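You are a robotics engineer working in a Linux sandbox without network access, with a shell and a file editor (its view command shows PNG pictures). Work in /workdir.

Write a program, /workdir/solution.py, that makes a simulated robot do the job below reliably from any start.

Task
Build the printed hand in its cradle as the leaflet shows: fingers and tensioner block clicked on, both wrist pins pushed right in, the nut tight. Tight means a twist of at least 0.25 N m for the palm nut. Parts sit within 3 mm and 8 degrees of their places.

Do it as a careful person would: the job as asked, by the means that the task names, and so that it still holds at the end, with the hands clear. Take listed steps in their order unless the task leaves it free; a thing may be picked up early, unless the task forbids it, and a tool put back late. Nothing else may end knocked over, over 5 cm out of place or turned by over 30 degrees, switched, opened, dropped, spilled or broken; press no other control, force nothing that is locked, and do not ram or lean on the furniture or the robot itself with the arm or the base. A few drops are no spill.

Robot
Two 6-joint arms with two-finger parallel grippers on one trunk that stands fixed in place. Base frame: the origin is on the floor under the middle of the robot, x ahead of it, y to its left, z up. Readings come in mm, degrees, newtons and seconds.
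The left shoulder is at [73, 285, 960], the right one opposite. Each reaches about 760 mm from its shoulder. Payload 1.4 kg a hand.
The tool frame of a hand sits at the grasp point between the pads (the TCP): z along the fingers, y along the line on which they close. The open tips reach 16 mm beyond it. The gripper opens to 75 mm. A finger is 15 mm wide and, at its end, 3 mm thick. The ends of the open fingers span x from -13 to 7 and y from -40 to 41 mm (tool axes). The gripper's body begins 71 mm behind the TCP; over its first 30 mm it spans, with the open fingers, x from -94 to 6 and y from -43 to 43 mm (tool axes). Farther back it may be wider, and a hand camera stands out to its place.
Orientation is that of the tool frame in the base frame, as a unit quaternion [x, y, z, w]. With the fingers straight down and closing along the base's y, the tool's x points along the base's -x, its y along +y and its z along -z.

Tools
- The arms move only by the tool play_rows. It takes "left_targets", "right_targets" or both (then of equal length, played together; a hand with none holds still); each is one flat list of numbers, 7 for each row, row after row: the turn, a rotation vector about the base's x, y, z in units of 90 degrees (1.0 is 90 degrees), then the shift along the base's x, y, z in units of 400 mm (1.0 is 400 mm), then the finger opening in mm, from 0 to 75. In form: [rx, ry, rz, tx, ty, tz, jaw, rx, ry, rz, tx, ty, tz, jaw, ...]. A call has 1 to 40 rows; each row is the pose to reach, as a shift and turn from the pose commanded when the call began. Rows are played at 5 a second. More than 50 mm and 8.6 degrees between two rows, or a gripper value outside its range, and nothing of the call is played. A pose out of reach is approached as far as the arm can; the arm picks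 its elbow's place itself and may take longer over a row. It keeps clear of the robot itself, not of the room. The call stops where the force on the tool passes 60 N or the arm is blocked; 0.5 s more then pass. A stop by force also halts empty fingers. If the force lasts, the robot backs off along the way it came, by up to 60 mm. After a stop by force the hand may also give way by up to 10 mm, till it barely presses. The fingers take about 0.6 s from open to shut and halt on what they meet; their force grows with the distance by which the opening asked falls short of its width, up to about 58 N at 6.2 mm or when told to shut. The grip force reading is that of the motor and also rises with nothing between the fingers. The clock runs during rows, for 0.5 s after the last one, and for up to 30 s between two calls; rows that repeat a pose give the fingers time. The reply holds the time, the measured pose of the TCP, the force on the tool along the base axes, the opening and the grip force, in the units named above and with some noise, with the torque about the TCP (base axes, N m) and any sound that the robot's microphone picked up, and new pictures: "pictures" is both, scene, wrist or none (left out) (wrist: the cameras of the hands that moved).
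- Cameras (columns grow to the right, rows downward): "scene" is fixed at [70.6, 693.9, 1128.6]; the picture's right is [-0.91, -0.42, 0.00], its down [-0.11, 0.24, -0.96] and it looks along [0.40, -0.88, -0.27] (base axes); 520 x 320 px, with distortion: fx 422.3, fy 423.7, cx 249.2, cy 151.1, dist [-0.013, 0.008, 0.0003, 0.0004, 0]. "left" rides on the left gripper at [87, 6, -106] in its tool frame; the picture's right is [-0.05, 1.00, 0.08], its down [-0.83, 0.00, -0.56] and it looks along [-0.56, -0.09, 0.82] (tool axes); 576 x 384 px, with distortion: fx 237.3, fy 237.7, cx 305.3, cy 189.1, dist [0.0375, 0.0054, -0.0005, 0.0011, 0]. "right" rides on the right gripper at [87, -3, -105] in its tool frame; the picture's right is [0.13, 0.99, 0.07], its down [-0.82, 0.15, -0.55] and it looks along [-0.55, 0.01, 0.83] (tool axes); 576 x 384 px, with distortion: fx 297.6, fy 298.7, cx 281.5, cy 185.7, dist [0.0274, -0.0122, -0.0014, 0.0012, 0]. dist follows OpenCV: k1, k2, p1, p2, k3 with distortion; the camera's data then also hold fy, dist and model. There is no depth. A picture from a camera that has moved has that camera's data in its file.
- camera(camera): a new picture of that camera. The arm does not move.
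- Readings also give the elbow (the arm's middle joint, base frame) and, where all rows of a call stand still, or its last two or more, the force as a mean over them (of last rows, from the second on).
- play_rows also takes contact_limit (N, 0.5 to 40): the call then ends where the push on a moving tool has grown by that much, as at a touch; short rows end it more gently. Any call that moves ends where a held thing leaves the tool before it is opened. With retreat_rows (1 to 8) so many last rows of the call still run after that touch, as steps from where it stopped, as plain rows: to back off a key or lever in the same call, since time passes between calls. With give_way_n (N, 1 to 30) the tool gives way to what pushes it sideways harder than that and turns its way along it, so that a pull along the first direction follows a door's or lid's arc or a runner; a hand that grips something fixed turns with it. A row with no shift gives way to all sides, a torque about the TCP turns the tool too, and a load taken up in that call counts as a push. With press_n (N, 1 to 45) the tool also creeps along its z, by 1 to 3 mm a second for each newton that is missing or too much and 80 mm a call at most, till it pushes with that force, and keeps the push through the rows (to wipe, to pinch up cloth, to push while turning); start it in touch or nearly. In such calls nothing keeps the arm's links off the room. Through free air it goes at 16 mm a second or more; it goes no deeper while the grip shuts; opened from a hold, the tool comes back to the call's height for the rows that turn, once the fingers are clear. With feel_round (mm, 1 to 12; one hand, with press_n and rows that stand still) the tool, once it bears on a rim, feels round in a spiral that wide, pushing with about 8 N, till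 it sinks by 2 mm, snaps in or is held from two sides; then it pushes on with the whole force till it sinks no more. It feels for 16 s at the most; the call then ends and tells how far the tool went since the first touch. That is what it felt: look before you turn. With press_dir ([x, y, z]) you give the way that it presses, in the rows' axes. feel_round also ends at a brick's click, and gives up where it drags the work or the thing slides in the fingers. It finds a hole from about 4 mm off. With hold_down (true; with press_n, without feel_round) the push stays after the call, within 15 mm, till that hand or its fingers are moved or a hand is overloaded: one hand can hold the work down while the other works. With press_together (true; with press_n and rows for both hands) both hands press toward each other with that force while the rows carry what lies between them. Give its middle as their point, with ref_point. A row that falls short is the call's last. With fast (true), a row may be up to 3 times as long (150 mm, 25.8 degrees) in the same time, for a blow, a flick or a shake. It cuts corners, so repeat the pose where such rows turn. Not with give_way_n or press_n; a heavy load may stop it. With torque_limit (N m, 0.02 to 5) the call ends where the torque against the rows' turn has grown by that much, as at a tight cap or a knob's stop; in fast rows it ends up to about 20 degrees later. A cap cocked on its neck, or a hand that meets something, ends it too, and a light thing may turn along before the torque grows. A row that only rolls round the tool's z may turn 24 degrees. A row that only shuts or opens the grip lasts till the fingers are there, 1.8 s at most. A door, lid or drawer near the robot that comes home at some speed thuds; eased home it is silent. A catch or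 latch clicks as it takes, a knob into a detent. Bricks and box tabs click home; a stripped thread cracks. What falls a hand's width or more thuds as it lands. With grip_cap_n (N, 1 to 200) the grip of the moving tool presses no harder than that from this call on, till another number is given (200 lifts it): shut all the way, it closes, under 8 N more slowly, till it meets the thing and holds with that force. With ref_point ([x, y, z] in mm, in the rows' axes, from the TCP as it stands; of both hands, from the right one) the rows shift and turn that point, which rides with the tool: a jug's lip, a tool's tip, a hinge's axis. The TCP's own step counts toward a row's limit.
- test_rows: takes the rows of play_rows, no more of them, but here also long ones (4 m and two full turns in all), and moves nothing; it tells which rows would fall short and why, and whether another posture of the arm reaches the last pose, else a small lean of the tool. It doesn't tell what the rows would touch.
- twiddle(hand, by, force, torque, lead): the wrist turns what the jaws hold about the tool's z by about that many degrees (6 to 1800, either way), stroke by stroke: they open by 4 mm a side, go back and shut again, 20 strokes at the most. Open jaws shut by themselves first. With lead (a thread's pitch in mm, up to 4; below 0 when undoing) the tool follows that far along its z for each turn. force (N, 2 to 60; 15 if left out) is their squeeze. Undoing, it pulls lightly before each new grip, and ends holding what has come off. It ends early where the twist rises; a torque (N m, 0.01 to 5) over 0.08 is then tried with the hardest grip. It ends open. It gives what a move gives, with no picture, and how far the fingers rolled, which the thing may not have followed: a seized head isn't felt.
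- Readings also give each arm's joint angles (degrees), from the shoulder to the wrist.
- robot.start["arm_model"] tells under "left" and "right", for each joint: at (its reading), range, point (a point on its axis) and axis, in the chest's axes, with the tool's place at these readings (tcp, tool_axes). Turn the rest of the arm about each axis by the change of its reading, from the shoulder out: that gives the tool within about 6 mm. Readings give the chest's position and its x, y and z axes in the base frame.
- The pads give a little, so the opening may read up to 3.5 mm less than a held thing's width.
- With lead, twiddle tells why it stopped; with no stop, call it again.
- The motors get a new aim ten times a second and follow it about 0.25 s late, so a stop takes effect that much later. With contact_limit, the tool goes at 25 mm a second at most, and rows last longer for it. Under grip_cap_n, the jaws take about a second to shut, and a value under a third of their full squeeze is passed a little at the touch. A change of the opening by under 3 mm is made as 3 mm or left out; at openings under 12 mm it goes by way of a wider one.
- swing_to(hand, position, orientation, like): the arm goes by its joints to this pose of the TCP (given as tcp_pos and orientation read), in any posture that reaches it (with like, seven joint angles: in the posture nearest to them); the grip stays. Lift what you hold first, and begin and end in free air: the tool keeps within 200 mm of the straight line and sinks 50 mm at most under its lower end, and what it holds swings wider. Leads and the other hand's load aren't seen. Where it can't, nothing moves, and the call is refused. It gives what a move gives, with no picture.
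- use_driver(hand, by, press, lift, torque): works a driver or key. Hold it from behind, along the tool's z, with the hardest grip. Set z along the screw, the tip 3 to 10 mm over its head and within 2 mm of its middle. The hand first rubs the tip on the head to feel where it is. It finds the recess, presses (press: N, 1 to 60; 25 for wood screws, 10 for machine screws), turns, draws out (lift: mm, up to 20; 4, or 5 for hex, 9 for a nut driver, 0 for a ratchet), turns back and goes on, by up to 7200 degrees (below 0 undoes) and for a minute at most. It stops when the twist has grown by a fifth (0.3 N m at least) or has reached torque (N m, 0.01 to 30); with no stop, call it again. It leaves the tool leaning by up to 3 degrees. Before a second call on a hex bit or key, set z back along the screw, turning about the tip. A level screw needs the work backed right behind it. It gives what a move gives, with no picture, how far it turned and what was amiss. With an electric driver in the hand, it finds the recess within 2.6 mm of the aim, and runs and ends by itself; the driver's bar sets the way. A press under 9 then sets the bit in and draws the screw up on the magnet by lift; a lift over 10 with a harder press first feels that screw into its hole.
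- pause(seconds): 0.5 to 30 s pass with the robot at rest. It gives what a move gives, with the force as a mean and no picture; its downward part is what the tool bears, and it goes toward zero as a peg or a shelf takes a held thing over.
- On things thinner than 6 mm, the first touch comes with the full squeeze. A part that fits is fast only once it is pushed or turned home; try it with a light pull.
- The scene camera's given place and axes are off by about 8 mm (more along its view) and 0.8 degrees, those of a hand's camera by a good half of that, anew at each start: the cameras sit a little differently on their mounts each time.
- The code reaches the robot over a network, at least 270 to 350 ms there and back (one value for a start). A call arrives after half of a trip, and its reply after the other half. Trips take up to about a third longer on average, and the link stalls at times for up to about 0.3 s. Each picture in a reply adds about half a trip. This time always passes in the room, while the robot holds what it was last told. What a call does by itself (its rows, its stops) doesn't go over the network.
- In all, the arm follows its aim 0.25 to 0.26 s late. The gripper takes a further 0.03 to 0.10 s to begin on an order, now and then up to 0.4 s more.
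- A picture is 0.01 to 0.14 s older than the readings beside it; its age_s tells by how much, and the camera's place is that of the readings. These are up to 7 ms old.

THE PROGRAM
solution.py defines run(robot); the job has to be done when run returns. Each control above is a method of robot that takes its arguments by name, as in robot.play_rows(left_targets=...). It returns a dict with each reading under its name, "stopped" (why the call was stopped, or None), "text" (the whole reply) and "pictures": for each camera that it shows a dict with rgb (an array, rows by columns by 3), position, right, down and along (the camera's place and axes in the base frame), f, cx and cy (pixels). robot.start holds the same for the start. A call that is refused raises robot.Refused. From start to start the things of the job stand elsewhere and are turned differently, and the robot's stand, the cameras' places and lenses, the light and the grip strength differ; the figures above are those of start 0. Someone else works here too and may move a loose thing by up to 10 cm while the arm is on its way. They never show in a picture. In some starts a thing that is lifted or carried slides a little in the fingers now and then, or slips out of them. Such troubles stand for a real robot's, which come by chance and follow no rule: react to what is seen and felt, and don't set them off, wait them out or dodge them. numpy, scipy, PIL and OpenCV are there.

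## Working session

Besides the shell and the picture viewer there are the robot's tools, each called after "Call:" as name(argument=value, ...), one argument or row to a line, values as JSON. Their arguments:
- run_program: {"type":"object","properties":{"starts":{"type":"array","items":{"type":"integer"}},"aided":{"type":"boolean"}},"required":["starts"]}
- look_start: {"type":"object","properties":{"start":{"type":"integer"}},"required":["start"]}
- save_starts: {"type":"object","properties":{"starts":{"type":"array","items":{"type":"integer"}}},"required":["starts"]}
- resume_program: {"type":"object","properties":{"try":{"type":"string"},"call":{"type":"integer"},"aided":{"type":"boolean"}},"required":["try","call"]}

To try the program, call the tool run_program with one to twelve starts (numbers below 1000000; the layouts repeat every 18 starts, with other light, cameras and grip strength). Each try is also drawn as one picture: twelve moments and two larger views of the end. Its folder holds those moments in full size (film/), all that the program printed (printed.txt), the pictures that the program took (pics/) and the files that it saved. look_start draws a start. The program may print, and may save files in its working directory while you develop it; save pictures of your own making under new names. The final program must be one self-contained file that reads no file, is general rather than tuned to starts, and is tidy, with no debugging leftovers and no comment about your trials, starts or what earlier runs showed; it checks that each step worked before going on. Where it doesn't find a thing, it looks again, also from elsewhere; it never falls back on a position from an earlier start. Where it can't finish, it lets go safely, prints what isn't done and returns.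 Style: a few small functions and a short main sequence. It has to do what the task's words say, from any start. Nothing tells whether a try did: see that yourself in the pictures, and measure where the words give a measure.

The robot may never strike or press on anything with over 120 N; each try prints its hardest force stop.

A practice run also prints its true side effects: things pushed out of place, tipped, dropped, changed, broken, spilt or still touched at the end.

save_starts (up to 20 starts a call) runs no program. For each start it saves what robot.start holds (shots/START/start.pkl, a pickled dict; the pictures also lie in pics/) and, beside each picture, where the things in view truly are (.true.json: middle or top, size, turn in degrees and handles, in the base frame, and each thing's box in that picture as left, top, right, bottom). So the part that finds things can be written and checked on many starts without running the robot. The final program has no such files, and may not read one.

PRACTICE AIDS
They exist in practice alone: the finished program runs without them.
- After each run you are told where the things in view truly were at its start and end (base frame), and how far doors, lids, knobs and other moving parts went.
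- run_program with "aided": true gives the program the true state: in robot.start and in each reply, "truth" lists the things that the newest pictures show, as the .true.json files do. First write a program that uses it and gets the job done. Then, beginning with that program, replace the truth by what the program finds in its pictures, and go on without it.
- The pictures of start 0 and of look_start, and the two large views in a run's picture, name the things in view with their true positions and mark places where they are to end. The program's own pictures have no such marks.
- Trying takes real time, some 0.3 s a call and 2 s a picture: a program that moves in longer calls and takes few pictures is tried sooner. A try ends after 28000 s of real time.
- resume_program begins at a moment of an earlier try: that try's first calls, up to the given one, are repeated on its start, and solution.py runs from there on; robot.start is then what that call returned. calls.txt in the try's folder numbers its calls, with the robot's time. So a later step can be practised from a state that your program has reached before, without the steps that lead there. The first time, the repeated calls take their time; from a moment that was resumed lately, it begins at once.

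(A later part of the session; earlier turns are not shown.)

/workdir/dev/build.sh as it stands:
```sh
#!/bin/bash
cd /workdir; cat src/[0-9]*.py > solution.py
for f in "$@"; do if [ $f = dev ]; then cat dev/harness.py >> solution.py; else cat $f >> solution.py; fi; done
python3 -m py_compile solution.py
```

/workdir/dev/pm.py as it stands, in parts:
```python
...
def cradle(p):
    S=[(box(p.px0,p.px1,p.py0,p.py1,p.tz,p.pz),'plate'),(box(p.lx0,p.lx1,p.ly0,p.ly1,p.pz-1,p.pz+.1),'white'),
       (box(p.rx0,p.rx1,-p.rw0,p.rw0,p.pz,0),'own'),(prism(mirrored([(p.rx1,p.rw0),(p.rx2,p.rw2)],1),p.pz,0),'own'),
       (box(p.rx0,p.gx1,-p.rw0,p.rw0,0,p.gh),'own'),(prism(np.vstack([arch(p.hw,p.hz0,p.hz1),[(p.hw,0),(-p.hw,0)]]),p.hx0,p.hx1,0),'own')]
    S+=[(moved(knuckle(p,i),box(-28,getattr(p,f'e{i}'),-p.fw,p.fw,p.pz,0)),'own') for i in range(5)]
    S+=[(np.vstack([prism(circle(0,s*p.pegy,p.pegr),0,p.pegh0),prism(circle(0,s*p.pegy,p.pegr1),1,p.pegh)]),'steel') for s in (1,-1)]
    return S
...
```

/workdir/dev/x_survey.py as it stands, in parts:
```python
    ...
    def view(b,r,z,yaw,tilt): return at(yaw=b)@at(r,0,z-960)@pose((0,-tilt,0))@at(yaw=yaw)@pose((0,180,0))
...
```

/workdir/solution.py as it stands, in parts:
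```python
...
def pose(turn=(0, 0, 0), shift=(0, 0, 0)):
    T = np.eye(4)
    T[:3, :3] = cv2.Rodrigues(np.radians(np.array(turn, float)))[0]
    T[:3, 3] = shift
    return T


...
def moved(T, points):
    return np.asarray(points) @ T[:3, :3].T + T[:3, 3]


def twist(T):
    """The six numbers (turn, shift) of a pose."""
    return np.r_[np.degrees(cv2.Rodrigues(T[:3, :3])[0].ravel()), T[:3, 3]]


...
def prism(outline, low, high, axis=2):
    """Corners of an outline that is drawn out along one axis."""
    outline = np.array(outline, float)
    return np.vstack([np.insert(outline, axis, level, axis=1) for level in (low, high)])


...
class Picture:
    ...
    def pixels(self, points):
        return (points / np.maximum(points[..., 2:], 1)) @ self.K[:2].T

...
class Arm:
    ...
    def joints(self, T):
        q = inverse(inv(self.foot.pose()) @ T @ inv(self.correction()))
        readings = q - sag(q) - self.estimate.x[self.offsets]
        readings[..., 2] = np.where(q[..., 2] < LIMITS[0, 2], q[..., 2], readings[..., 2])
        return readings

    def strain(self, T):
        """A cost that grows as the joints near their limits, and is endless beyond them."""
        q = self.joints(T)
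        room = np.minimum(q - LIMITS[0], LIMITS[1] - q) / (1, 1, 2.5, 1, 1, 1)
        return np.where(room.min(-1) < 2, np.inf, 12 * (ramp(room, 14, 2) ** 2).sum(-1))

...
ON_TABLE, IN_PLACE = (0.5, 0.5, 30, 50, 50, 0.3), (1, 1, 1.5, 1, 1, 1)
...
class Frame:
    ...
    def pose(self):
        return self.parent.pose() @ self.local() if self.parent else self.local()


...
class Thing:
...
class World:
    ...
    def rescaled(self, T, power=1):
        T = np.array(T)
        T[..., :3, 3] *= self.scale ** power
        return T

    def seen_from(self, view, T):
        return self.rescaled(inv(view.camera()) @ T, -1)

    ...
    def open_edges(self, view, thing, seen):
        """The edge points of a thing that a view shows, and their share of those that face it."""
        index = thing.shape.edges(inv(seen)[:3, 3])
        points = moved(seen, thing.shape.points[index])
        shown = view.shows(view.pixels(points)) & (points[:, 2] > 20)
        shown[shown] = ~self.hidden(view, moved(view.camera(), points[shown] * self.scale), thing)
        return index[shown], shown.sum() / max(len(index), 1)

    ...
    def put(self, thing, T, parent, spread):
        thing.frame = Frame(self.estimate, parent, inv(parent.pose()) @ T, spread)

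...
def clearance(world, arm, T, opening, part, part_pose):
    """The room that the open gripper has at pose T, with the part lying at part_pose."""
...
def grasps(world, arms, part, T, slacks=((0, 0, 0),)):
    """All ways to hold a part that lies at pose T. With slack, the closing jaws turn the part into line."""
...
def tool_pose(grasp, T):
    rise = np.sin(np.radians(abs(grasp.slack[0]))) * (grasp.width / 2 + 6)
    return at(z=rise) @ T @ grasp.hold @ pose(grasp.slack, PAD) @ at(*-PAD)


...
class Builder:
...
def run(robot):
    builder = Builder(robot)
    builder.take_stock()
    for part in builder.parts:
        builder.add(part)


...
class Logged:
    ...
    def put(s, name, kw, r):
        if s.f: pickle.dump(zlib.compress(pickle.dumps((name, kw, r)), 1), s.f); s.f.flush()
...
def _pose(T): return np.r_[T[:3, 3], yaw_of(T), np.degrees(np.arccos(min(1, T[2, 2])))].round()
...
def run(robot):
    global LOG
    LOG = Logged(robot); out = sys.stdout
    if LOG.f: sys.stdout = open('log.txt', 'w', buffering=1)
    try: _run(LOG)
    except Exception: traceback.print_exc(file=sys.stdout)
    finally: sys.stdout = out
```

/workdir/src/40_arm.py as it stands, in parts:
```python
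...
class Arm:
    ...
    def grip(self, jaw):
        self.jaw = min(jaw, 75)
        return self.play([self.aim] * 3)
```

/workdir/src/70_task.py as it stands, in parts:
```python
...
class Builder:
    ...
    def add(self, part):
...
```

```bash
cd /workdir && cat src/60_plan.py src/70_task.py dev/harness.py dev/t_plan.py
```

```text
# ---------------------------------------------------------------- the parts, in the leaflet's order

X, Y, Z = np.eye(3)
PAD = np.array([-2, 0, 8])


class Part(Thing):
    """A loose part. It goes to its place in the hand's frame from an offset, the entry.

    Each grip is a point, a closing direction and a width; the first one serves to mount the part.
    """

    def __init__(self, name, colour, solids, place, entry, grips, falls=(), turns=(0,), lean=12, clicks=False):
        super().__init__(name, colour, solids)
        self.places, self.entry = [place @ at(yaw=turn) for turn in turns], entry
        self.grips, self.lean, self.clicks, self.mounted = grips, lean, clicks, False
        for fall in map(pose, falls):
            self.rests.append(at(z=-moved(fall, self.shape.corners)[:, 2].min()) @ fall)


def finger_part(name, colour, solids, place, middle, end):
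    grips = [((middle, 0, 9.5), Y, 16.4), ((middle, 0, 9), Z, 18), ((end / 2 - 3.6, 0, 9), X, end + 7.3)]
    return Part(f'{colour} {name}', colour, solids, place, 20 * Z, grips, (90 * X, -90 * X, 180 * X), clicks=True)


def wrist_pin(name, side):
    solids = [(prism(circle(0, 0, 9.6, 6), -10.7, 0, 0), 'own'), (prism(circle(0, 0, 3.1), 0, 16, 0), 'steel')]
    return Part(name, 'black', solids, at(-20.9, 39.9 * side, 14.3, -90 * side), 21 * side * Y,
                [((-8, 0, 0), Y, 19.2), ((3, 0, 0), X, 27.5)], [-90 * Y], lean=-24, clicks=True)


def kit():
    return [
        Part('palm', 'blue', palm_solids(), at(), 13 * Z, [((3.5, 0, 14), Y, 14.8), ((-22, 0, 12), Y, 64.6)]),
        *[finger_part('link', colour, link_solids(length), knuckle, length / 2 - 2, length + 7.3)
          for colour, (knuckle, length, _, _) in FINGERS.items()],
        *[finger_part('tip', colour, tip_solids(length), knuckle @ at(link), 17, length)
          for colour, (knuckle, link, length, _) in FINGERS.items()],
        Part('tendon bar', 'pink', [slab(6.9, 24.4, 14.2), dot(0, 0, 3.6, 14.2)], at(27.7, 0, 4.1), 27 * Z,
             [((0, 0, 10), Y, 48.8), ((0, 0, 8), X, 13.8), ((0, 0, 7), Z, 14.6)], (90 * Y, -90 * Y), (0, 180)),
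        Part('cover', 'white', cover_solids(), at(0, 0, 20.7), 21 * Z, [((14.9, 0, 7.5), X, 53)]),
        Part('nut', 'brass', [(prism(circle(0, 0, 12.4, 24), 0, 11.4), 'own'), dot(0, 0, 3.2, 11.4)], at(2.2, 0, 36), 6 * Z,
             [((0, 0, 8.5), Y, 24.8)], turns=range(0, 360, 20), lean=0),
        Part('cuff', 'blue', cuff_solids(), at(-75.4), 28 * Z,
             [((0, 0, 51), Y, 14.6), ((0, 0, 51), X, 25.4), ((54, 37, 15), Y, 6), ((54, -37, 15), Y, 6)]),
        wrist_pin('first wrist pin', -1),
        wrist_pin('second wrist pin', 1),
        Part('tensioner block', 'white', [slab(20.2, 13.9, 15)], at(-75.4, 0, 43.1), 14 * Z,
             [((0, 0, 9.5), Y, 27.8), ((0, 0, 9), X, 40.4), ((0, 0, 7.5), Z, 15)], (90 * X, -90 * X), (0, 180), clicks=True)]


# ---------------------------------------------------------------- planning

TRUNK = Shape([(box(-100, 172, -410, 410, 785, 900), 'own')]
              + [(prism(circle(60, y, 75), 900, 1040), 'own') for y in (300, -300)], 100)
Grasp = collections.namedtuple('Grasp', 'cost arm hold width slack mounts')


@functools.cache
def gripper_points(side, opening):
    bulk = [box(-94, 6, -45, 45, -101, -69), prism(circle(-44, 0, 36, 8), -200, -101), box(0, 100, -18, 18, -122, -92)]
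    shape = Shape(jaw_solids(side, opening) + [(corners, 'bulk') for corners in bulk], 4)
    return np.vstack([shape.points, shape.corners])


def clearance(world, arm, T, opening, part, part_pose):
    """The room that the open gripper has at pose T, with the part lying at part_pose."""
    points = gripper_points(arm.side, round(min(opening, 75)))
    allowance, points = 0.05 * norm(points - PAD, axis=1), moved(T, points)
    room = np.minimum(TRUNK.depths(points).min(1), points[:, 2] - world.level + 6 - allowance)
    for thing in world.things:
        if thing.frame:
            inside = moved(inv(part_pose if thing is part else thing.pose()), points) / world.scale
            close = norm(inside - thing.shape.middle, axis=1) < thing.shape.radius + 15
            if close.any():
                room[close] = np.minimum(room[close], thing.shape.depths(inside[close]).min(1))
    return (room - allowance).min()


def grasps(world, arms, part, T, slacks=((0, 0, 0),)):
    """All ways to hold a part that lies at pose T. With slack, the closing jaws turn the part into line."""
    down = -T[2, :3]
    for (number, (point, axis, width)), sign in itertools.product(enumerate(part.grips), (1, -1)):
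        if abs(axis @ down) > 0.5:
            continue
        square = at(*np.multiply(point, world.scale))
        square[:3, 0], square[:3, 1] = unit(np.cross(sign * axis, down)), sign * axis
        square[:3, 2] = np.cross(square[:3, 0], square[:3, 1])
        for lean in range(-54, 61, 6):
            hold = square @ pose((0, -lean, 0)) @ at(*-PAD * (part.lean != 0, 1, 1))
            deepest = ((moved(hold, [(5.7, 0, 14.2), (-6.4, 0, 14.2)]) - square[:3, 3]) @ down).max()
            hold = at(*(6 * world.scale - deepest) * down) @ hold
            mounts = number == 0 and down[2] < -0.9 and abs(lean - part.lean) <= (18 if part.lean else 0)
            for arm, slack, place in itertools.product(arms, slacks, part.places[:len(part.places) // 2 or 1]):
                cost = 4 * (number > 0) + ((lean - part.lean) / 10) ** 2 + norm(slack)
                yield Grasp(cost, arm, inv(part.places[0]) @ place @ hold, width * world.scale, slack, mounts and not any(slack))


def tool_pose(grasp, T):
    rise = np.sin(np.radians(abs(grasp.slack[0]))) * (grasp.width / 2 + 6)
    return at(z=rise) @ T @ grasp.hold @ pose(grasp.slack, PAD) @ at(*-PAD)


def feasible(world, part, T, options, gap, most=10):
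    """The cheapest grasps that reach the part at pose T and leave the gripper room."""
    rated = [grasp._replace(cost=grasp.cost + grasp.arm.strain(tool_pose(grasp, T))) for grasp in options]
    chosen = []
    for grasp in sorted(rated, key=cost_of):
        if grasp.cost < np.inf and sum(other.arm is grasp.arm for other in chosen) < most:
            room = clearance(world, grasp.arm, tool_pose(grasp, T), grasp.width + gap, part, T)
            if room > 0:
                chosen.append(grasp._replace(cost=grasp.cost + 8 * ramp(room, 3, 0)))
    return sorted(chosen, key=cost_of)


def cost_of(option):
    return option[0]


def mountings(world, arms, part, cradle):
    """The grasps with which a part can be put in its place."""
    found = []
    for place in part.places[:2]:
        T = cradle.pose() @ world.rescaled(place)
        found += feasible(world, part, T, [grasp for grasp in grasps(world, arms, part, T) if grasp.mounts], 4, 5)
    return sorted(found, key=cost_of)


def pickups(world, arms, part, most=10):
    slacks = [(0, 0, 0)] + [(roll, 0, yaw) for roll in (-24, -12, 0, 12, 24) for yaw in (-20, 0, 20) if roll or yaw]
    for allowed, gap in ((slacks[:1], 12), (slacks, 8)):
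        found = feasible(world, part, part.pose(), grasps(world, arms, part, part.pose(), allowed), gap, most)
        if found:
            break
    return found


def free_spots(world, part, cradle):
    """Places on the table with room for a part, and that room."""
    spots = shifted(cradle.pose(), around(300, 20), around(700, 20))[:, :3, 3]
    spots[:, 2] = world.level + 3
    x, y, _ = moved(inv(cradle.pose()), spots).T
    room = np.minimum.reduce([x + 160 - 0.12 * abs(y), 220 - x, 520 - abs(y), spots[:, 0] - 190])
    for thing in world.things:
        if thing.frame and thing is not part:
            outline = cv2.convexHull(np.float32(moved(thing.pose(), thing.shape.corners * world.scale)[:, :2]))
            room = np.minimum(room, [-cv2.pointPolygonTest(outline, tuple(spot[:2]), True) for spot in spots])
    room -= part.shape.radius * world.scale
    return spots[room > 4], room[room > 4]


def plan_relay(world, arms, part, cradle, onward):
    """A grasp and a pose on the table that bring a part to where one of the onward grasps can take it."""
    upright = part.pose()[2, 2] > 0.9
    first, (spots, room) = pickups(world, arms, part, 10 if upright else 40), free_spots(world, part, cradle)
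    for rest in part.rests if first and len(spots) else []:
        lying = world.rescaled(at(*-moved(rest, part.shape.middle)[:2]) @ rest)
        poses = np.array([at(x, y, world.level, yaw) for x, y, _ in spots for yaw in range(0, 360, 15)]) @ lying
        usable = [grasp for grasp in first if (lying @ grasp.hold)[2, 2] < -0.45 and abs((lying @ grasp.hold)[2, 1]) < 0.3]
        if not usable:
            continue
        leaving = np.array([grasp.cost + 10 * (1 + (lying @ grasp.hold)[2, 2]) + grasp.arm.strain(poses @ grasp.hold)
                            for grasp in usable])
        taking = np.array([grasp.cost + grasp.arm.strain(poses @ inv(rest) @ part.rests[0] @ grasp.hold) for grasp in onward])
        costs = (leaving.min(0) + taking.min(0) + np.repeat(10 * ramp(room, 35, 4), 24)
                 + norm(poses[:, :2, 3] - part.pose()[:2, 3], axis=1) / 200 + 4 * ramp(poses[:, 0, 3], 340, 240))
        for i in np.argsort(costs)[:min(300, np.isfinite(costs).sum())]:
            pair = usable[leaving[:, i].argmin()], onward[taking[:, i].argmin()]
            if all(clearance(world, grasp.arm, poses[i] @ grasp.hold, grasp.width + 12, part, poses[i]) > 1
                   for grasp in pair[:1 + (rest is part.rests[0])]):
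                return pair[0], poses[i]
    return None, None


def plan(world, arms, part, cradle):
    """How to take a part next: a grasp, and where to set it down first if it can't go straight to its place."""
    onward = mountings(world, arms, part, cradle)
    onward = [grasp for grasp in onward if grasp.cost < onward[0].cost + 8]
    alike = [grasp._replace(hold=inv(place) @ part.places[0] @ grasp.hold) for grasp in onward for place in part.places]
    direct = feasible(world, part, part.pose(), alike, 12) if part.pose()[2, 2] > 0.9 else []
    if direct:
        return direct[0], None
    return plan_relay(world, arms, part, cradle, onward) if onward else (None, None)


# ---------------------------------------------------------------- the job

SURVEY = [(bearing, 390, 935, -90, 0) for bearing in (70, 45, 20, -5, -30)] + [
    (-45, 360, 960, 0, 15), (-20, 280, 960, 0, 0), (10, 380, 960, 0, 20), (60, 300, 960, 0, 2)]


class Trouble(Exception):
    """A step did not work."""


class Builder:
    def __init__(self, robot):
        self.robot, self.parts = robot, kit()
        self.cradle = Thing('cradle', 'grey', cradle_solids(), 2.5)
        self.world = World([self.cradle, *self.parts])
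        self.arms = [Arm(robot, side, self.world.estimate) for side in ('left', 'right')]
        for arm in self.arms:
            arm.find_camera(robot.start['pictures'][arm.side])

    def make_way(self, arm):
        self.arms[arm is self.arms[0]].park()

    def survey(self, arm):
        """Pictures of an arm's side of the table."""
        self.make_way(arm)
        views, sign = [], np.sign(arm.foot.base[1, 3])
        for bearing, distance, height, roll, lean in SURVEY:
            T = at(yaw=sign * bearing) @ pose((0, 180 - lean, 0), (distance, 0, height - 960)) @ at(yaw=-sign * roll)
            arm.travel(arm.real(inverse(T)))
            views.append(arm.photograph())
        return views

    def take_stock(self):
        world = self.world
        views = [view for arm in self.arms for view in self.survey(arm)]
        world.calibrate(views, [part for part in self.parts if part.colour in FINGERS or part.name == 'cuff'])
        if not world.find_fixture(self.cradle, views, at(440, -50, world.level), (150, 450, 36)):
            raise Trouble('the cradle was not found')
        leaflet = Thing('leaflet', 'white', [(prism([(0, 0), (155, 277), (155, 0)], -218, 218, 1) / world.scale, 'own')], 6)
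        world.find_fixture(leaflet, views, at(z=world.level - self.cradle.pose()[2, 3]) @ self.cradle.pose() @ at(230),
                           (64, 120, 12), False)
        world.things.append(leaflet)
        for part in self.parts:
            part.frame = None
        for part in sorted(self.parts, key=lambda part: (part.least_score, 'orange' in part.name, 'tip' not in part.name)):
            world.find(part, views, self.cradle.pose() @ at(85), (315, 660), part.rests[:1])

    def look(self, arm, skip=None):
        """Takes a picture and learns from the things in it that lie where they were."""
        world, view = self.world, arm.photograph()
        for thing in [self.cradle, *self.parts]:
            sighting = thing.frame and thing is not skip and world.track(view, thing, 3, 0.1 if thing is self.cradle else 0.4, FIRM)
            if sighting and sighting.edges > 0.3:
                world.accept(sighting)
        world.estimate.solve()
        return view

    def locate(self, part, spot):
        """Looks for a part: first from over the spot where it was, then all over the table."""
        world = self.world
        arms = sorted(self.arms, key=lambda arm: norm(arm.foot.base[:3, 3] - spot))
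        for arm in arms:
            if world.find(part, self.survey(arm), self.cradle.pose() @ at(85), (315, 660), part.rests):
                return
        raise Trouble('it was not found')

    def confirm(self, arm, part):
        """Looks at a part from nearby. Tells whether it lies as was thought."""
        before, middle = part.pose(), self.world.middle(part)
        view = self.look(arm, part)
        if not self.world.find(part, [view], at(*middle), (130 + part.shape.radius,) * 2, part.rests):
            self.locate(part, middle)
            return False
        twins = [part.pose() @ inv(place) @ part.places[0] for place in part.places]
        twin = min(twins, key=lambda T: norm(T - before))
        self.world.put(part, twin, self.world.table, ON_TABLE)
        return near(twin, before, 8, 12)

    def inspect_hold(self, arm, part):
        """Sees how the part sits in the fingers."""
        world, hold = self.world, part.frame.local()
        view = self.look(arm, part)
        sighting = world.track(view, part, 6, 0.15)
        if arm.opening < 2 or not sighting or sighting.edges < 0.25:
            raise Trouble('it is not in the hand')
        steady = near(sighting.pose, world.seen_from(view, part.pose()), 3, 4)
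        part.frame = Frame(world.estimate, Hand(arm), hold, (1, 2, 1.5, 2, 0.7, 1.5) if steady else (3, 15, 5, 8, 1, 8))
        world.accept(sighting)
        world.estimate.solve()

    def pick(self, part, grasp):
        """Tells whether the part was still there to be taken."""
        arm = grasp.arm
        self.make_way(arm)
        arm.jaw = 75
        arm.travel(at(z=75) @ tool_pose(grasp, part.pose()))
        if not self.confirm(arm, part):
            return False
        arm.jaw = min(grasp.width + 12, 75)
        arm.glide(at(z=22) @ tool_pose(grasp, part.pose()))
        sighting = self.world.track(self.look(arm, part), part, 4, 0.2, FIRM)
        if not sighting or sighting.edges < 0.3:
            arm.glide(at(z=50) @ arm.tool())
            return False
        self.world.accept(sighting)
        self.world.estimate.solve()
        arm.settle(at(z=14) @ tool_pose(grasp, part.pose()), 1.5)
        arm.settle(tool_pose(grasp, part.pose()), 1)
        hold = grasp.hold if any(grasp.slack) else inv(part.pose()) @ arm.tool()
        arm.grip(0)
        part.frame = Frame(self.world.estimate, Hand(arm), inv(hold), FIRM)
        arm.glide(at(z=50) @ arm.tool())
        self.inspect_hold(arm, part)
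        return True

    def set_down(self, part, grasp, T):
        arm = grasp.arm
        arm.travel(at(z=50) @ T @ inv(part.frame.local()))
        self.inspect_hold(arm, part)
        arm.settle(at(z=0.5) @ T @ inv(part.frame.local()), 1.5)
        self.let_go(arm, grasp.width + 12)
        self.world.put(part, T, self.world.table, ON_TABLE)

    def let_go(self, arm, opening):
        arm.grip(opening)
        arm.glide(at(z=50) @ arm.tool())

    def mount(self, part, grasp):
        arm, world = grasp.arm, self.world

        def target(share, place):
            return self.cradle.pose() @ world.rescaled(at(*share * part.entry) @ place) @ inv(part.frame.local())

        place = min(part.places, key=lambda place: arm.strain(target(0, place)) + abs(arm.joints(target(0, place))[5]) / 100)
        arm.travel(at(z=50) @ target(1, place))
        self.inspect_hold(arm, part)
        arm.settle(target(1.1, place), 1.5)
        self.inspect_hold(arm, part)
        arm.settle(target(1, place))
        self.inspect_hold(arm, part)
        way = -self.cradle.pose()[:3, :3] @ unit(part.entry)
        for share in np.linspace(1, 0, int(norm(part.entry) / 3.5) + 1):
            arm.glide(target(share, place))
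            print('   descend %.2f' % share, (arm.tool() - target(share, place))[:3, 3] @ self.cradle.pose()[:3, :3])
            if not near(arm.tool(), target(share, place), 5, 5):
                break
        for force in (8, 20, 35) if part.clicks else (8,):
            arm.play([arm.aim] * 10, press_n=force, press_dir=way.tolist())
            print('   press', force, (arm.tool() - target(0, place))[:3, 3] @ self.cradle.pose()[:3, :3])
        if part.name == 'nut':
            arm.note(self.robot.twiddle(hand=arm.side, by=1800, force=20, torque=0.35, lead=2))
        else:
            arm.play([arm.aim] * 10, press_n=1, press_dir=way.tolist())
        arm.aim = arm.q
        print('   eased', (arm.tool() - target(0, place))[:3, 3] @ self.cradle.pose()[:3, :3])
        self.let_go(arm, grasp.width + 5)
        world.put(part, self.cradle.pose() @ world.rescaled(place), self.cradle.frame, IN_PLACE)
        arm.grip(75)
        view = self.look(arm, part)
        sighting = world.track(view, part, 6, 0.15)
        if sighting:
            print('   RESULT %.2f' % sighting.edges, twist(inv(part.pose()) @ view.camera() @ world.rescaled(sighting.pose)))
        part.mounted = True

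    def add(self, part):
        for _ in range(6):
            if not part.frame:
                self.locate(part, self.cradle.pose()[:3, 3])
            grasp, relay = plan(self.world, self.arms, part, self.cradle)
            if not grasp:
                raise Trouble('it cannot be reached')
            if self.pick(part, grasp):
                if relay is None:
                    return self.mount(part, grasp)
                self.set_down(part, grasp, relay)
        raise Trouble('it could not be taken')


def run(robot):
    builder = Builder(robot)
    builder.take_stock()
    for part in builder.parts:
        builder.add(part)


# ================= development harness
import pickle, sys, time, traceback, zlib
np.set_printoptions(suppress=True, precision=1, linewidth=200)
_run = run
class Logged:
    def __init__(s, robot):
        s.r, s.start, s.Refused, s.n, s.truth = robot, robot.start, robot.Refused, 0, None
        s.f = None if getattr(robot, 'replay', 0) == 1 else open('log.pkl', 'wb'); s.put('start', {}, robot.start)
    def put(s, name, kw, r):
        if s.f: pickle.dump(zlib.compress(pickle.dumps((name, kw, r)), 1), s.f); s.f.flush()
    def __getattr__(s, name):
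        def call(**kw):
            r = getattr(s.r, name)(**kw); s.n += 1; s.put(name, kw, r); s.last = r
            if r.get('truth') and r.get('pictures'): s.truth = r['truth']
            extra = [l for l in r['text'].split('\n') if not l.startswith(('t:', 'left_', 'right_', 'chest', 'left joints', 'right joints', 'picture', 'truth'))] if name != 'camera' else []
            o = {k: v for k, v in kw.items() if 'targets' not in k and k != 'press_dir'}
            if extra or (o and name != 'camera'):
                h = kw.get('hand') or ('left' if 'left_targets' in kw else 'right')
                print(f'    #{s.n} {name} {o} F={r.get(h + "_ft_force")} w={r.get(h + "_opening")}', ' | '.join(extra)[:400])
            return r
        return call
def _wrap(owner, name, after):
    f = getattr(owner, name) if owner else globals()[name]
    def g(*a, **k):
        out = f(*a, **k); after(out, *a); return out
    setattr(owner, name, g) if owner else globals().__setitem__(name, g)
def _truth(w, p):
    if not LOG.truth or not p.frame: return ''
    m = w.middle(p); t = min(LOG.truth, key=lambda t: norm(np.array(t['centre']) - m) + 30 * (p.name.split()[-1] not in t['name']))
    return f"| true {t['name'][-5:]} d={np.array(t['centre']) - m} yaw {t['yaw']} tilt {t.get('tilt')}"
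def _pose(T): return np.r_[T[:3, 3], yaw_of(T), np.degrees(np.arccos(min(1, T[2, 2])))].round()
def _plan(out, w, arms, p, c):
    g, relay = out
    print(f'#{LOG.n} t={time.process_time():.0f} PLAN {p.name} at', _pose(p.pose()), *([g.arm.side, 'cost %.0f w %.0f' % (g.cost, g.width), 'lean %.0f' % np.degrees(np.arcsin(-(p.pose() @ g.hold)[2, 0])), g.slack if any(g.slack) else ''] if g else ['NONE']), '' if relay is None else f'relay {_pose(relay)}')
_wrap(None, 'plan', _plan)
_wrap(World, 'find', lambda out, w, t, views, *a: len(views) < 18 and print(f'  #{LOG.n} find {t.name} {len(views)}v {t.score:.2f}', _pose(t.pose()) if out else 'NOT FOUND', _truth(w, t)))
_wrap(World, 'track', lambda out, w, v, t, *a: setattr(t, 'seen', out))
_wrap(Builder, 'inspect_hold', lambda out, b, arm, p, *a: print(f'  #{LOG.n} hold w={arm.opening} e={p.seen.edges if p.seen else 0:.2f}', twist(p.frame.local() @ b.dbg.hold), _truth(b.world, p)))
_wrap(Builder, 'take_stock', lambda out, b: print('STOCK scale %.3f level %.1f' % (b.world.scale, b.world.level), _pose(b.cradle.pose()), _pose(b.world.things[-1].pose()), ' '.join('%.2f' % p.score if p.frame else 'NO:' + p.name for p in b.parts)))
_pick = Builder.pick
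def _pick2(b, p, g): b.dbg = g; globals()['B'] = b; return _pick(b, p, g)
Builder.pick = _pick2
def run(robot):
    global LOG
    LOG = Logged(robot); out = sys.stdout
    if LOG.f: sys.stdout = open('log.txt', 'w', buffering=1)
    try: _run(LOG)
    except Exception: traceback.print_exc(file=sys.stdout)
    finally: sys.stdout = out
# offline: survey data -> take_stock -> plan every part
import sys,pickle,json
exec(compile(open('solution.py').read(),'solution.py','exec'))
for s in sys.argv[1:]:
    L=pickle.load(open(f'runs/007_start{s}/log.pkl','rb'))
    class LOG: start=L[0]; n=0; truth=None
    b=Builder(LOG); b.survey=lambda arm:[View(arm,r['pictures'][arm.side],75) for r in L[1:] if arm.side in r['pictures']]
    b.take_stock(); w=b.world
    tr=json.load(open(f'shots/{int(s)%18}/pics/000_scene.true.json'))['things']
    print(s,'off truth:',[(p.name,round(d)) for p in b.parts if p.frame and p.name not in('nut','tensioner block') and (d:=min(norm(w.middle(p)[:2]-np.array(u['centre'][:2])) for u in tr))>8])
    pickle.dump(dict(x=w.estimate.x,poses=[t.pose() if t.frame else None for t in w.things]),open(f'data/stock{s}.p','wb'))
    for p in b.parts:
        for k in range(3):
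            if not p.frame: break
            g,relay=plan(w,b.arms,p,b.cradle)
            if relay is None: break
            w.put(p,relay,w.table,ON_TABLE)
        w.put(p,b.cradle.pose()@w.rescaled(p.places[0]),b.cradle.frame,IN_PLACE)
```

```bash
cd /workdir && ls -t v | head -60 | tr '\n' ' '; echo; ls runs | tr '\n' ' '; echo; ls data | grep -i leaf | head
```

```text
a.png o20.png o30.png o19.png o29.png o18.png o25.png d19.png d25.png c.png b.png m.png all_right.png all_left.png all_scene.png 
002_start0 003_start0 004_start0 004_start7 005_start14 005_start7 006_start0 006_start1 007_start18 007_start19 007_start20 007_start21 007_start22 007_start23 007_start24 007_start25 007_start26 007_start29 007_start30 007_start32 
```

View /workdir/start0/pics/000_scene.png

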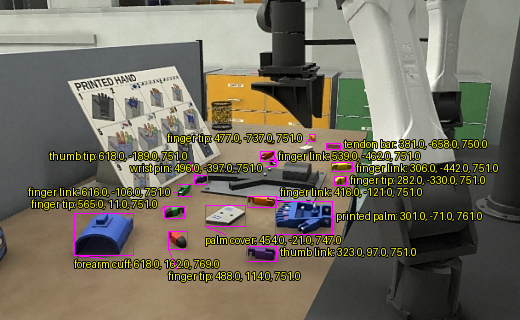

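```bash
cd /workdir && export OMP_NUM_THREADS=1 OPENBLAS_NUM_THREADS=1 && cat > dev/stock.py <<'E'
# offline: rebuild a Builder from data/stock{S}.p (no pictures)
import sys,pickle,json
exec(compile(open('solution.py').read(),'solution.py','exec'))
def load(s):
    global LOG
    L=pickle.load(open(f'runs/007_start{s}/log.pkl','rb'))
    class LOG: start=L[0]; n=0; truth=None
    b=Builder(LOG); w=b.world; D=pickle.load(open(f'data/stock{s}.p','rb'))
    w.estimate.x[:]=D['x'][:len(w.estimate.x)]
    w.things.append(Thing('leaflet','white',[(prism([(0,0),(155,277),(155,0)],-218,218,1)/w.scale,'own')],6))
    for t,T in zip(w.things,D['poses']):
        if T is not None: w.put(t,T,w.table,ON_TABLE)
    return b,w
E
cat > /tmp/a.py <<'E'
exec(open('dev/stock.py').read())
b,w=load(21)
for p in b.parts[:15]: w.put(p,b.cradle.pose()@w.rescaled(p.places[0]),b.cradle.frame,IN_PLACE)
p=b.parts[15]; T=b.cradle.pose()@w.rescaled(p.places[0])
print(_pose(b.cradle.pose()))
for g in grasps(w,b.arms,p,T):
    if g.mounts:
        P=tool_pose(g,T)
        print(g.arm.side,round(g.cost,1),g.arm.joints(P).round(),g.arm.strain(P),round(clearance(w,g.arm,P,g.width+4,p,T),1),twist(g.hold)[3:],g.hold[:3,0].round(2))
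E
python3 /tmp/a.py; ls data | grep -c .; python3 dev/sheet.py 2>&1 | tail -3; cat dev/sheet.py
```

```text
[ 344. -353.  750.   -4.    0.]
left 3.2 [ -65.   87.   13.   38.   19. -159.] inf -7.7 [-3.1  0.   9.6] [-0.7  0.   0.7]
right 3.2 [ 11.  40. 113.  43.  40. -74.] 0.0 -7.5 [-3.1  0.   9.6] [-0.7  0.   0.7]
left 1.4 [ -66.   85.   13.   46.   16. -157.] inf -7.6 [-3.9  0.  10. ] [-0.8  0.   0.6]
right 1.4 [  9.  36. 115.  41.  34. -78.] 0.0 -7.4 [-3.9  0.  10. ] [-0.8  0.   0.6]
left 0.4 [ -66.   83.   13.   54.   13. -156.] inf -6.6 [-4.7  0.  10.2] [-0.9  0.   0.5]
right 0.4 [  7.  32. 117.  39.  29. -82.] 0.0 -6.5 [-4.7  0.  10.2] [-0.9  0.   0.5]
left 0.0 [ -67.   81.   13.   61.   11. -156.] inf -6.1 [-5.6  0.  10.3] [-0.9  0.   0.4]
right 0.0 [  4.  29. 118.  39.  23. -86.] 0.0 -6.1 [-5.6  0.  10.3] [-0.9  0.   0.4]
left 0.4 [ -67.   80.   13.   67.    8. -155.] inf -6.3 [-6.4  0.  10.2] [-0.9  0.   0.3]
right 0.4 [  0.  26. 119.  39.  17. -89.] 0.0 -5.7 [-6.4  0.  10.2] [-0.9  0.   0.3]
left 1.4 [ -68.   79.   13.   74.    5. -155.] inf -8.0 [-7.3  0.  10. ] [-1.   0.   0.2]
right 1.4 [ -3.  24. 119.  39.  12. -93.] 0.0 -8.1 [-7.3  0.  10. ] [-1.   0.   0.2]
left 3.2 [ -69.   79.   13.   80.    3. -155.] inf -6.4 [-8.2  0.   9.5] [-1.   0.   0.1]
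right 3.2 [ -6.  23. 119.  41.   6. -97.] 0.0 -6.8 [-8.2  0.   9.5] [-1.   0.   0.1]
left 3.2 [-74.  85.  13. 119. -13.  15.] inf -2.6 [-10.9   0.    9.6] [0.7 0.  0.7]
right 3.2 [-42.  52.  88.  72. -32.  39.] 0.0 -2.6 [-10.9   0.    9.6] [0.7 0.  0.7]
left 1.4 [-74.  84.  13. 114. -12.  17.] inf -2.8 [-10.1   0.   10. ] [0.8 0.  0.6]
right 1.4 [-41.  47.  92.  67. -28.  43.] 0.0 -2.8 [-10.1   0.   10. ] [0.8 0.  0.6]
left 0.4 [-74.  83.  13. 110. -10.  18.] inf -2.9 [-9.3  0.  10.2] [0.9 0.  0.5]
right 0.4 [-39.  43.  96.  62. -24.  47.] 0.0 -2.9 [-9.3  0.  10.2] [0.9 0.  0.5]
left 0.0 [-74.  82.  13. 105.  -8.  19.] inf -2.8 [-8.4  0.  10.3] [0.9 0.  0.4]
right 0.0 [-37.  38. 100.  58. -20.  51.] 0.0 -2.8 [-8.4  0.  10.3] [0.9 0.  0.4]
left 0.4 [-73.  81.  13. 100.  -6.  20.] inf -3.1 [-7.6  0.  10.2] [0.9 0.  0.3]
right 0.4 [-35.  34. 104.  54. -15.  54.] 0.0 -3.1 [-7.6  0.  10.2] [0.9 0.  0.3]
left 1.4 [-73.  80.  13.  95.  -4.  21.] inf -2.9 [-6.7  0.  10. ] [1.  0.  0.2]
right 1.4 [-32.  31. 107.  50. -11.  57.] 0.0 -2.9 [-6.7  0.  10. ] [1.  0.  0.2]
left 3.2 [-72.  79.  13.  90.  -2.  21.] inf -2.3 [-5.9  0.   9.5] [1.  0.  0.1]
right 3.2 [-29.  28. 110.  47.  -5.  60.] 0.0 -2.3 [-5.9  0.   9.5] [1.  0.  0.1]
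392
usage: sheet.py [-h] [-o O] [-c C] [-s S] [-r] [--crop CROP CROP CROP CROP]
                files [files ...]
sheet.py: error: the following arguments are required: files
import sys,glob
from PIL import Image, ImageDraw
def sheet(files,out,cols=3,scale=1.0,rot=False,crop=None):
    ims=[]
    for f in files:
        im=Image.open(f).convert('RGB')
        if crop: im=im.crop(crop)
        if rot: im=im.rotate(180)
        if scale!=1: im=im.resize((int(im.width*scale),int(im.height*scale)),Image.LANCZOS)
        ImageDraw.Draw(im).text((3,3),f.split('/')[-1],fill=(255,0,0)); ims.append(im)
    w=max(i.width for i in ims);h=max(i.height for i in ims)
    S=Image.new('RGB',(w*min(cols,len(ims)),h*((len(ims)+cols-1)//cols)))
    for i,im in enumerate(ims): S.paste(im,((i%cols)*w,(i//cols)*h))
    S.save(out)
if __name__=='__main__':
    import argparse
    a=argparse.ArgumentParser(); a.add_argument('files',nargs='+'); a.add_argument('-o',default='v/a.png'); a.add_argument('-c',type=int,default=3); a.add_argument('-s',type=float,default=1); a.add_argument('-r',action='store_true'); a.add_argument('--crop',type=int,nargs=4)
    a=a.parse_args(); sheet(a.files,a.o,a.c,a.s,a.r,a.crop)
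```

```bash
cd /workdir && python3 - <<'E'
import re
s=open('src/60_plan.py').read()
s=s.replace("[((-8, 0, 0), Y, 19.2)","[((-12.5, 0, 0), Y, 19.2)")
open('src/60_plan.py','w').write(s)
s=open('src/70_task.py').read()
s=s.replace("""    for part in builder.parts:
        builder.add(part)
""","""    for part in builder.parts:
        try:
            builder.add(part)
        except Trouble as trouble:
            print('TROUBLE', part.name, trouble)
            if part.name == 'palm':
                return
            for arm in builder.arms:
                arm.grip(75)
            part.frame = None
""")
open('src/70_task.py','w').write(s)
E
dev/build.sh dev
```

```text
(no output)
```

Call:
run_program(
  starts=[18,19],
  aided=true,
)

```text
start 18: the program ran to its end; ended at 68 s after 38 calls; force stops 0; side effects: none; picture: runs/008_start18/film.png
truly, at the start (base frame, mm): printed palm middle [301.0, -70.0, 761.0], turned -76.0 degrees; tendon bar middle [381.0, -658.0, 750.0], turned -165.0 degrees; palm cover middle [454.0, -21.0, 747.0], turned -97.0 degrees; forearm cuff middle [618.0, 162.0, 769.0], turned -154.0 degrees; wrist pin middle [435.0, -423.0, 751.0], turned 164.0 degrees; wrist pin middle [496.0, -397.0, 751.0], turned -48.0 degrees; thumb link middle [323.0, 97.0, 751.0], turned 57.0 degrees; thumb tip middle [618.0, -189.0, 751.0], turned 121.0 degrees; finger link middle [539.0, -462.0, 751.0], turned -23.0 degrees; finger tip middle [487.0, 114.0, 751.0], turned 56.0 degrees; finger link middle [416.0, -121.0, 751.0], turned 94.0 degrees; finger tip middle [477.0, -737.0, 751.0], turned -156.0 degrees; finger link middle [306.0, -442.0, 751.0], turned 136.0 degrees; finger tip middle [282.0, -330.0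, 751.0], turned 168.0 degrees; finger link middle [616.0, -106.0, 751.0], turned 17.0 degrees; finger tip middle [565.0, 11.0, 751.0], turned -27.0 degrees
truly, at the end (base frame, mm): printed palm middle [301.0, -70.0, 761.0], turned -76.0 degrees; tendon bar middle [381.0, -658.0, 750.0], turned -165.0 degrees; forearm cuff middle [618.0, 162.0, 769.0], turned -154.0 degrees; wrist pin middle [435.0, -423.0, 751.0], turned 164.0 degrees; wrist pin middle [496.0, -397.0, 751.0], turned -48.0 degrees; thumb link middle [323.0, 97.0, 751.0], turned 57.0 degrees; finger link middle [539.0, -462.0, 751.0], turned -23.0 degrees; finger tip middle [477.0, -737.0, 751.0], turned -156.0 degrees; finger link middle [306.0, -442.0, 751.0], turned 136.0 degrees; finger tip middle [282.0, -330.0, 751.0], turned 168.0 degrees; finger link middle [616.0, -106.0, 751.0], turned 17.0 degrees; palm nut middle [594.0, -624.0, 749.0], turned -132.0 degrees; tensioner block middle [449.0, -572.0, 751.0], turned -23.0 degrees; switch board middle [419.0, 789.0, 752.0], turned -87.0 degrees

start 19: the program ran to its end; ended at 365 s after 172 calls; force stops 0; side effects: none; picture: runs/008_start19/film.png
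truly, at the start (base frame, mm): printed palm middle [526.0, 55.0, 759.0], turned 24.0 degrees; tendon bar middle [325.0, -771.0, 749.0], turned -58.0 degrees; palm cover middle [404.0, -52.0, 746.0], turned 110.0 degrees; forearm cuff middle [261.0, -108.0, 766.0], turned -160.0 degrees; wrist pin middle [574.0, -555.0, 750.0], turned -153.0 degrees; thumb link middle [294.0, -557.0, 750.0], turned 59.0 degrees; thumb tip middle [419.0, -398.0, 750.0], turned -61.0 degrees; finger link middle [490.0, -539.0, 750.0], turned -102.0 degrees; finger tip middle [334.0, -511.0, 750.0], turned 101.0 degrees; finger link middle [531.0, -105.0, 750.0], turned 21.0 degrees; finger tip middle [271.0, 54.0, 750.0], turned 104.0 degrees; finger link middle [571.0, -446.0, 750.0], turned 23.0 degrees; finger tip middle [223.0, -268.0, 750.0], turned 76.0 degrees; finger link middle [238.0, -629.0, 750.0], turned -89.0 degrees; finger tip middle [309.0, 128.0, 750.0], turned 14.0 degrees; palm nut middle [301.0, -618.0, 748.0], turned -65.0 degrees
truly, at the end (base frame, mm): printed palm middle [526.0, 55.0, 759.0], turned 24.0 degrees; tendon bar middle [325.0, -771.0, 749.0], turned -58.0 degrees; palm cover middle [404.0, -52.0, 746.0], turned 110.0 degrees; forearm cuff middle [261.0, -108.0, 766.0], turned -160.0 degrees; wrist pin middle [574.0, -555.0, 750.0], turned -153.0 degrees; thumb link middle [294.0, -557.0, 750.0], turned 59.0 degrees; thumb tip middle [419.0, -398.0, 750.0], turned -61.0 degrees; finger link middle [490.0, -539.0, 750.0], turned -102.0 degrees; finger tip middle [334.0, -511.0, 750.0], turned 101.0 degrees; finger link middle [531.0, -105.0, 750.0], turned 21.0 degrees; finger tip middle [271.0, 54.0, 750.0], turned 104.0 degrees; finger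 link middle [571.0, -446.0, 750.0], turned 23.0 degrees; finger tip middle [223.0, -268.0, 750.0], turned 76.0 degrees; finger link middle [238.0, -629.0, 750.0], turned -89.0 degrees; palm nut middle [301.0, -618.0, 748.0], turned -65.0 degrees; switch board middle [327.0, 768.0, 752.0], turned -87.0 degrees
```

```bash
cd /workdir; cut -c1-260 runs/008_start18/log.txt | head -30; cut -c1-260 runs/008_start19/log.txt | head -40
```

```text
STOCK scale 0.980 level 744.1 [ 462. -270.  763.    6.    0.] [ 685. -210.  744.    2.    0.] 0.53 0.39 0.46 0.41 0.37 0.40 0.44 0.49 0.42 0.37 0.31 0.51 0.73 0.57 0.64 0.44 0.43 0.51
#38 t=63 PLAN palm at [279. -87. 744.  14.   0.] NONE 
TROUBLE palm it cannot be reached
STOCK scale 0.878 level 741.7 [ 377. -289.  758.    7.    0.] [ 626. -313.  741.   10.    0.] 0.39 NO:green link 0.31 0.42 0.43 0.29 0.30 0.28 0.26 0.42 0.31 0.38 0.72 0.41 0.61 0.41 0.33 0.50
#39 t=58 PLAN palm at [545.  38. 742. 115.   0.] left cost 6 w 13 lean 24  relay [414.  67. 742.  60.   0.]
  #43 find palm 1v 0.19 NOT FOUND 
  #62 find palm 9v 0.43 [544.  39. 742. 115.   0.] | true  palm d=[ 0.2 -0.3  1.1] yaw 24.0 tilt 0
#62 t=60 PLAN palm at [544.  39. 742. 115.   0.] left cost 6 w 13 lean 24  relay [414.  67. 742.  60.   0.]
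  #65 find palm 1v 0.19 NOT FOUND 
  #84 find palm 9v 0.43 [544.  38. 742. 114.   0.] | true  palm d=[0.2 0.1 1.2] yaw 24.0 tilt 0
#84 t=62 PLAN palm at [544.  38. 742. 114.   0.] left cost 6 w 13 lean 24  relay [414.  67. 741.  60.   0.]
  #87 find palm 1v 0.19 NOT FOUND 
  #106 find palm 9v 0.37 [546.  39. 741. 115.   1.] | true  palm d=[-1.  -0.3  1.6] yaw 24.0 tilt 0
#106 t=64 PLAN palm at [546.  39. 741. 115.   1.] left cost 6 w 13 lean 24  relay [414.  66. 741.  60.   0.]
  #109 find palm 1v 0.19 NOT FOUND 
  #128 find palm 9v 0.42 [545.  39. 741. 115.   0.] | true  palm d=[-0.2 -0.7  1.5] yaw 24.0 tilt 0
#128 t=66 PLAN palm at [545.  39. 741. 115.   0.] left cost 6 w 13 lean 24  relay [414.  66. 741.  60.   0.]
  #131 find palm 1v 0.19 NOT FOUND 
  #150 find palm 9v 0.36 [546.  39. 741. 115.   1.] | true  palm d=[-1.2 -0.9  1.7] yaw 24.0 tilt 0
#150 t=68 PLAN palm at [546.  39. 741. 115.   1.] left cost 6 w 13 lean 24  relay [414.  66. 741.  60.   0.]
  #153 find palm 1v 0.19 NOT FOUND 
  #172 find palm 9v 0.42 [545.  39. 741. 114.   0.] | true  palm d=[-0.1 -0.8  1.6] yaw 24.0 tilt 0
TROUBLE palm it could not be taken
```

```bash
cd /workdir && export OMP_NUM_THREADS=1 OPENBLAS_NUM_THREADS=1 && cat > dev/replay.py <<'E'
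# offline replay of a logged run with the current solution.py (dev build). b=replay('008_start18', 38) stops before call 39.
import sys,pickle,json,zlib
exec(compile(open('/workdir/solution.py').read(),'solution.py','exec'))
class Stop(BaseException): pass
def records(name):
    f=open(f'/workdir/runs/{name}/log.pkl','rb')
    while True:
        try: yield pickle.loads(zlib.decompress(pickle.load(f)))
        except EOFError: return
class Replay:
    replay=1
    class Refused(Exception): pass
    def __init__(s,name,last): s.it=records(name); s.start=next(s.it)[2]; s.n=0; s.last=last
    def __getattr__(s,name):
        def call(**kw):
            s.n+=1
            if s.n>s.last: raise Stop()
            try: nm,k,r=next(s.it)
            except StopIteration: raise Stop()
            if nm!=name: print('DIVERGED at',s.n,name,nm); raise Stop()
            return r
        return call
_init=Builder.__init__
def _init2(b,r): globals()['B']=b; _init(b,r)
Builder.__init__=_init2
def replay(name,last=10**9):
    try: run(Replay(name,last))
    except Stop: pass
    return B
def overlay(w,view,things=None,k=2,crop=None,poses=None):
    im=cv2.resize(view.rgb.astype(np.uint8),None,fx=k,fy=k,interpolation=cv2.INTER_CUBIC)
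    for t in things or w.things:
        if t.frame:
            seen=w.seen_from(view,t.pose()); idx,_=w.open_edges(view,t,seen)
            for u,v in (view.pixels(moved(seen,t.shape.points[idx]))+.5)*k-.5: im[min(int(round(v)),im.shape[0]-1),min(int(round(u)),im.shape[1]-1)]=(0,255,255)
    return im if crop is None else im[crop[1]*k:crop[3]*k,crop[0]*k:crop[2]*k]
def show(ims,cols=2,out='/workdir/v/a.png'):
    ims=list(ims); h=max(i.shape[0] for i in ims); w=max(i.shape[1] for i in ims)
    S=np.zeros((h*((len(ims)+cols-1)//cols),w*min(cols,len(ims)),3),np.uint8)
    for i,im in enumerate(ims): S[i//cols*h:i//cols*h+im.shape[0],i%cols*w:i%cols*w+im.shape[1]]=im
    cv2.imwrite(out,S[...,::-1])
E
cat > dev/pics.py <<'E'
# python3 dev/pics.py 008_start19 43 65 [-c cols] [-s scale] [--crop l t r b] : pictures of those calls (or the last picture before) -> v/a.png
import sys,pickle,zlib,argparse,cv2,numpy as np
a=argparse.ArgumentParser(); a.add_argument('items',nargs='+'); a.add_argument('-c',type=int,default=3); a.add_argument('-s',type=float,default=1); a.add_argument('--crop',type=int,nargs=4); a.add_argument('-o',default='v/a.png'); a=a.parse_args()
ims=[]; P={}
for it in a.items:
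    if '_' in it:
        P={}; f=open(f'/workdir/runs/{it}/log.pkl','rb'); n=0
        while True:
            try: z=pickle.load(f)
            except EOFError: break
            if len(z)>20000: P[n]=z
            n+=1
        continue
    lo,_,hi=it.partition('-')
    for n in ([k for k in P if int(lo)<=k<=int(hi)] if hi else [max(k for k in P if k<=int(lo))]):
        for cam,d in pickle.loads(zlib.decompress(P[n]))[2]['pictures'].items():
            im=np.array(d['rgb'],np.uint8)
            if a.crop: im=im[a.crop[1]:a.crop[3],a.crop[0]:a.crop[2]]
            im=cv2.resize(im,None,fx=a.s,fy=a.s,interpolation=cv2.INTER_CUBIC if a.s>1 else cv2.INTER_AREA)
            cv2.putText(im,f'{n}{cam[0]}',(2,12),0,.45,(255,0,0),1); ims.append(im)
h=max(i.shape[0] for i in ims); w=max(i.shape[1] for i in ims); c=min(a.c,len(ims))
S=np.zeros((h*((len(ims)+c-1)//c),w*c,3),np.uint8)
for i,im in enumerate(ims): S[i//c*h:i//c*h+im.shape[0],i%c*w:i%c*w+im.shape[1]]=im
cv2.imwrite(a.o,S[...,::-1]); print(len(ims),S.shape)
E
cat > /tmp/a.py <<'E'
exec(open('dev/replay.py').read())
b=replay('008_start18'); w=b.world; p=b.parts[0]
pickle.dump(dict(x=w.estimate.x,poses=[t.pose() if t.frame else None for t in w.things]),open(f'data/stock18.p','wb'))
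for T in (b.cradle.pose()@w.rescaled(p.places[0]),p.pose()):
  for g in grasps(w,b.arms,p,T):
    if g.mounts:
        P=tool_pose(g,T)
        if g.arm.strain(P)<1e9: print(g.arm.side,round(g.cost,1),g.arm.joints(P).round(),g.arm.strain(P).round(1),round(clearance(w,g.arm,P,g.width+4,p,T),1),round(clearance(w,g.arm,P,g.width+12,p,T),1),twist(g.hold)[3:],g.hold[:3,0].round(2))
  print()
E
python3 /tmp/a.py; python3 dev/pics.py 008_start19 43 -s 1.2
```

```text
STOCK scale 0.980 level 744.1 [ 462. -270.  763.    6.    0.] [ 685. -210.  744.    2.    0.] 0.53 0.39 0.46 0.41 0.37 0.40 0.44 0.49 0.42 0.37 0.31 0.51 0.73 0.57 0.64 0.44 0.43 0.51
#38 t=62 PLAN palm at [279. -87. 744.  14.   0.] NONE 
TROUBLE palm it cannot be reached
right 3.2 [ 6. 52. 61. 70.  3. -5.] 0.0 1.4 2.4 [ 2.3 -0.  22.6] [-1.   0.   0.1]
right 1.4 [ 6. 46. 71. 60.  3. -5.] 0.0 1.3 2.9 [ 1.4 -0.  22. ] [-1.  0.  0.]
right 0.4 [ 6. 41. 80. 50.  2. -5.] 0.0 1.3 2.2 [ 0.6 -0.  22.6] [-1.   0.  -0.1]
right 0.0 [ 6. 36. 88. 41.  2. -5.] 0.0 1.4 1.6 [-0.2 -0.  22.9] [-1.   0.  -0.2]
right 0.4 [ 6. 32. 96. 31.  2. -5.] 0.0 1.2 1.0 [-0.9 -0.  23.1] [-0.9  0.  -0.3]
right 1.4 [  6.  28. 104.  21.   2.  -5.] 0.0 0.8 0.6 [-1.6 -0.  23.1] [-0.9  0.  -0.4]
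right 3.2 [  6.  25. 111.  11.   2.  -5.] 0.0 0.5 0.3 [-2.3 -0.  23. ] [-0.9  0.  -0.5]

left 3.2 [-54.  57.  56.  70.   3. -65.] 0.0 1.4 2.4 [ 2.3  0.  22.6] [-1.   0.   0.1]
right 3.2 [42. 36. 96. 50. -1. 23.] 0.0 1.4 2.4 [ 2.3  0.  22.6] [-1.   0.   0.1]
left 1.4 [-56.  54.  60.  66.  -2. -67.] 0.0 -0.9 -0.9 [ 1.5  0.  22. ] [-1.  0.  0.]
right 1.4 [ 43.  31. 103.  42.   2.  25.] 0.0 -0.9 -0.9 [ 1.5  0.  22. ] [-1.  0.  0.]
left 0.4 [-58.  52.  64.  63.  -8. -69.] 0.0 -13.6 -13.6 [ 0.7  0.  22.6] [-1.   0.  -0.1]
right 0.4 [ 45.  27. 109.  35.   5.  27.] 0.0 -13.6 -13.6 [ 0.7  0.  22.6] [-1.   0.  -0.1]
left 0.0 [-61.  50.  67.  60. -14. -71.] 0.0 -25.0 -25.0 [-0.1  0.  22.9] [-1.   0.  -0.2]
right 0.0 [ 47.  23. 115.  28.   8.  28.] 0.0 -25.0 -25.0 [-0.1  0.  22.9] [-1.   0.  -0.2]
left 0.4 [-63.  49.  69.  58. -20. -73.] 0.0 -35.1 -35.1 [-0.9  0.  23.1] [-0.9  0.  -0.3]
right 0.4 [ 49.  20. 120.  21.  12.  29.] 0.0 -35.1 -35.1 [-0.9  0.  23.1] [-0.9  0.  -0.3]
left 1.4 [-65.  48.  71.  56. -26. -75.] 0.0 -43.7 -43.7 [-1.6  0.  23.2] [-0.9  0.  -0.4]
right 1.4 [ 51.  17. 126.  13.  16.  30.] 0.1 -43.7 -43.7 [-1.6  0.  23.2] [-0.9  0.  -0.4]
left 3.2 [-68.  48.  73.  55. -32. -77.] 0.0 -47.4 -47.4 [-2.2  0.  23. ] [-0.9  0.  -0.5]
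right 3.2 [ 53.  15. 131.   6.  20.  31.] 0.8 -47.4 -47.4 [-2.2  0.  23. ] [-0.9  0.  -0.5]
left 3.2 [-69.  49.  71.  59.  -8. 101.] 0.0 -7.5 -7.5 [ 4.6  0.  22.6] [1.  0.  0.1]
left 1.4 [-66.  49.  70.  61.  -2. 103.] 0.1 -3.0 -3.2 [ 5.5  0.  22. ] [ 1.  0. -0.]
left 0.4 [-64.  50.  67.  64.   4. 105.] 0.9 -0.8 -1.0 [ 6.3  0.  22.5] [ 1.   0.  -0.1]
left 0.0 [-62.  51.  64.  68.   9. 108.] 2.9 0.2 0.1 [ 7.1  0.  22.9] [ 1.   0.  -0.2]
left 0.4 [-59.  53.  61.  72.  15. 111.] 6.4 0.7 0.5 [ 7.9  0.  23.1] [ 0.9  0.  -0.3]
left 1.4 [-57.  56.  57.  77.  20. 114.] 13.3 1.2 1.1 [ 8.6  0.  23.1] [ 0.9  0.  -0.4]

1 (461, 691, 3)
```

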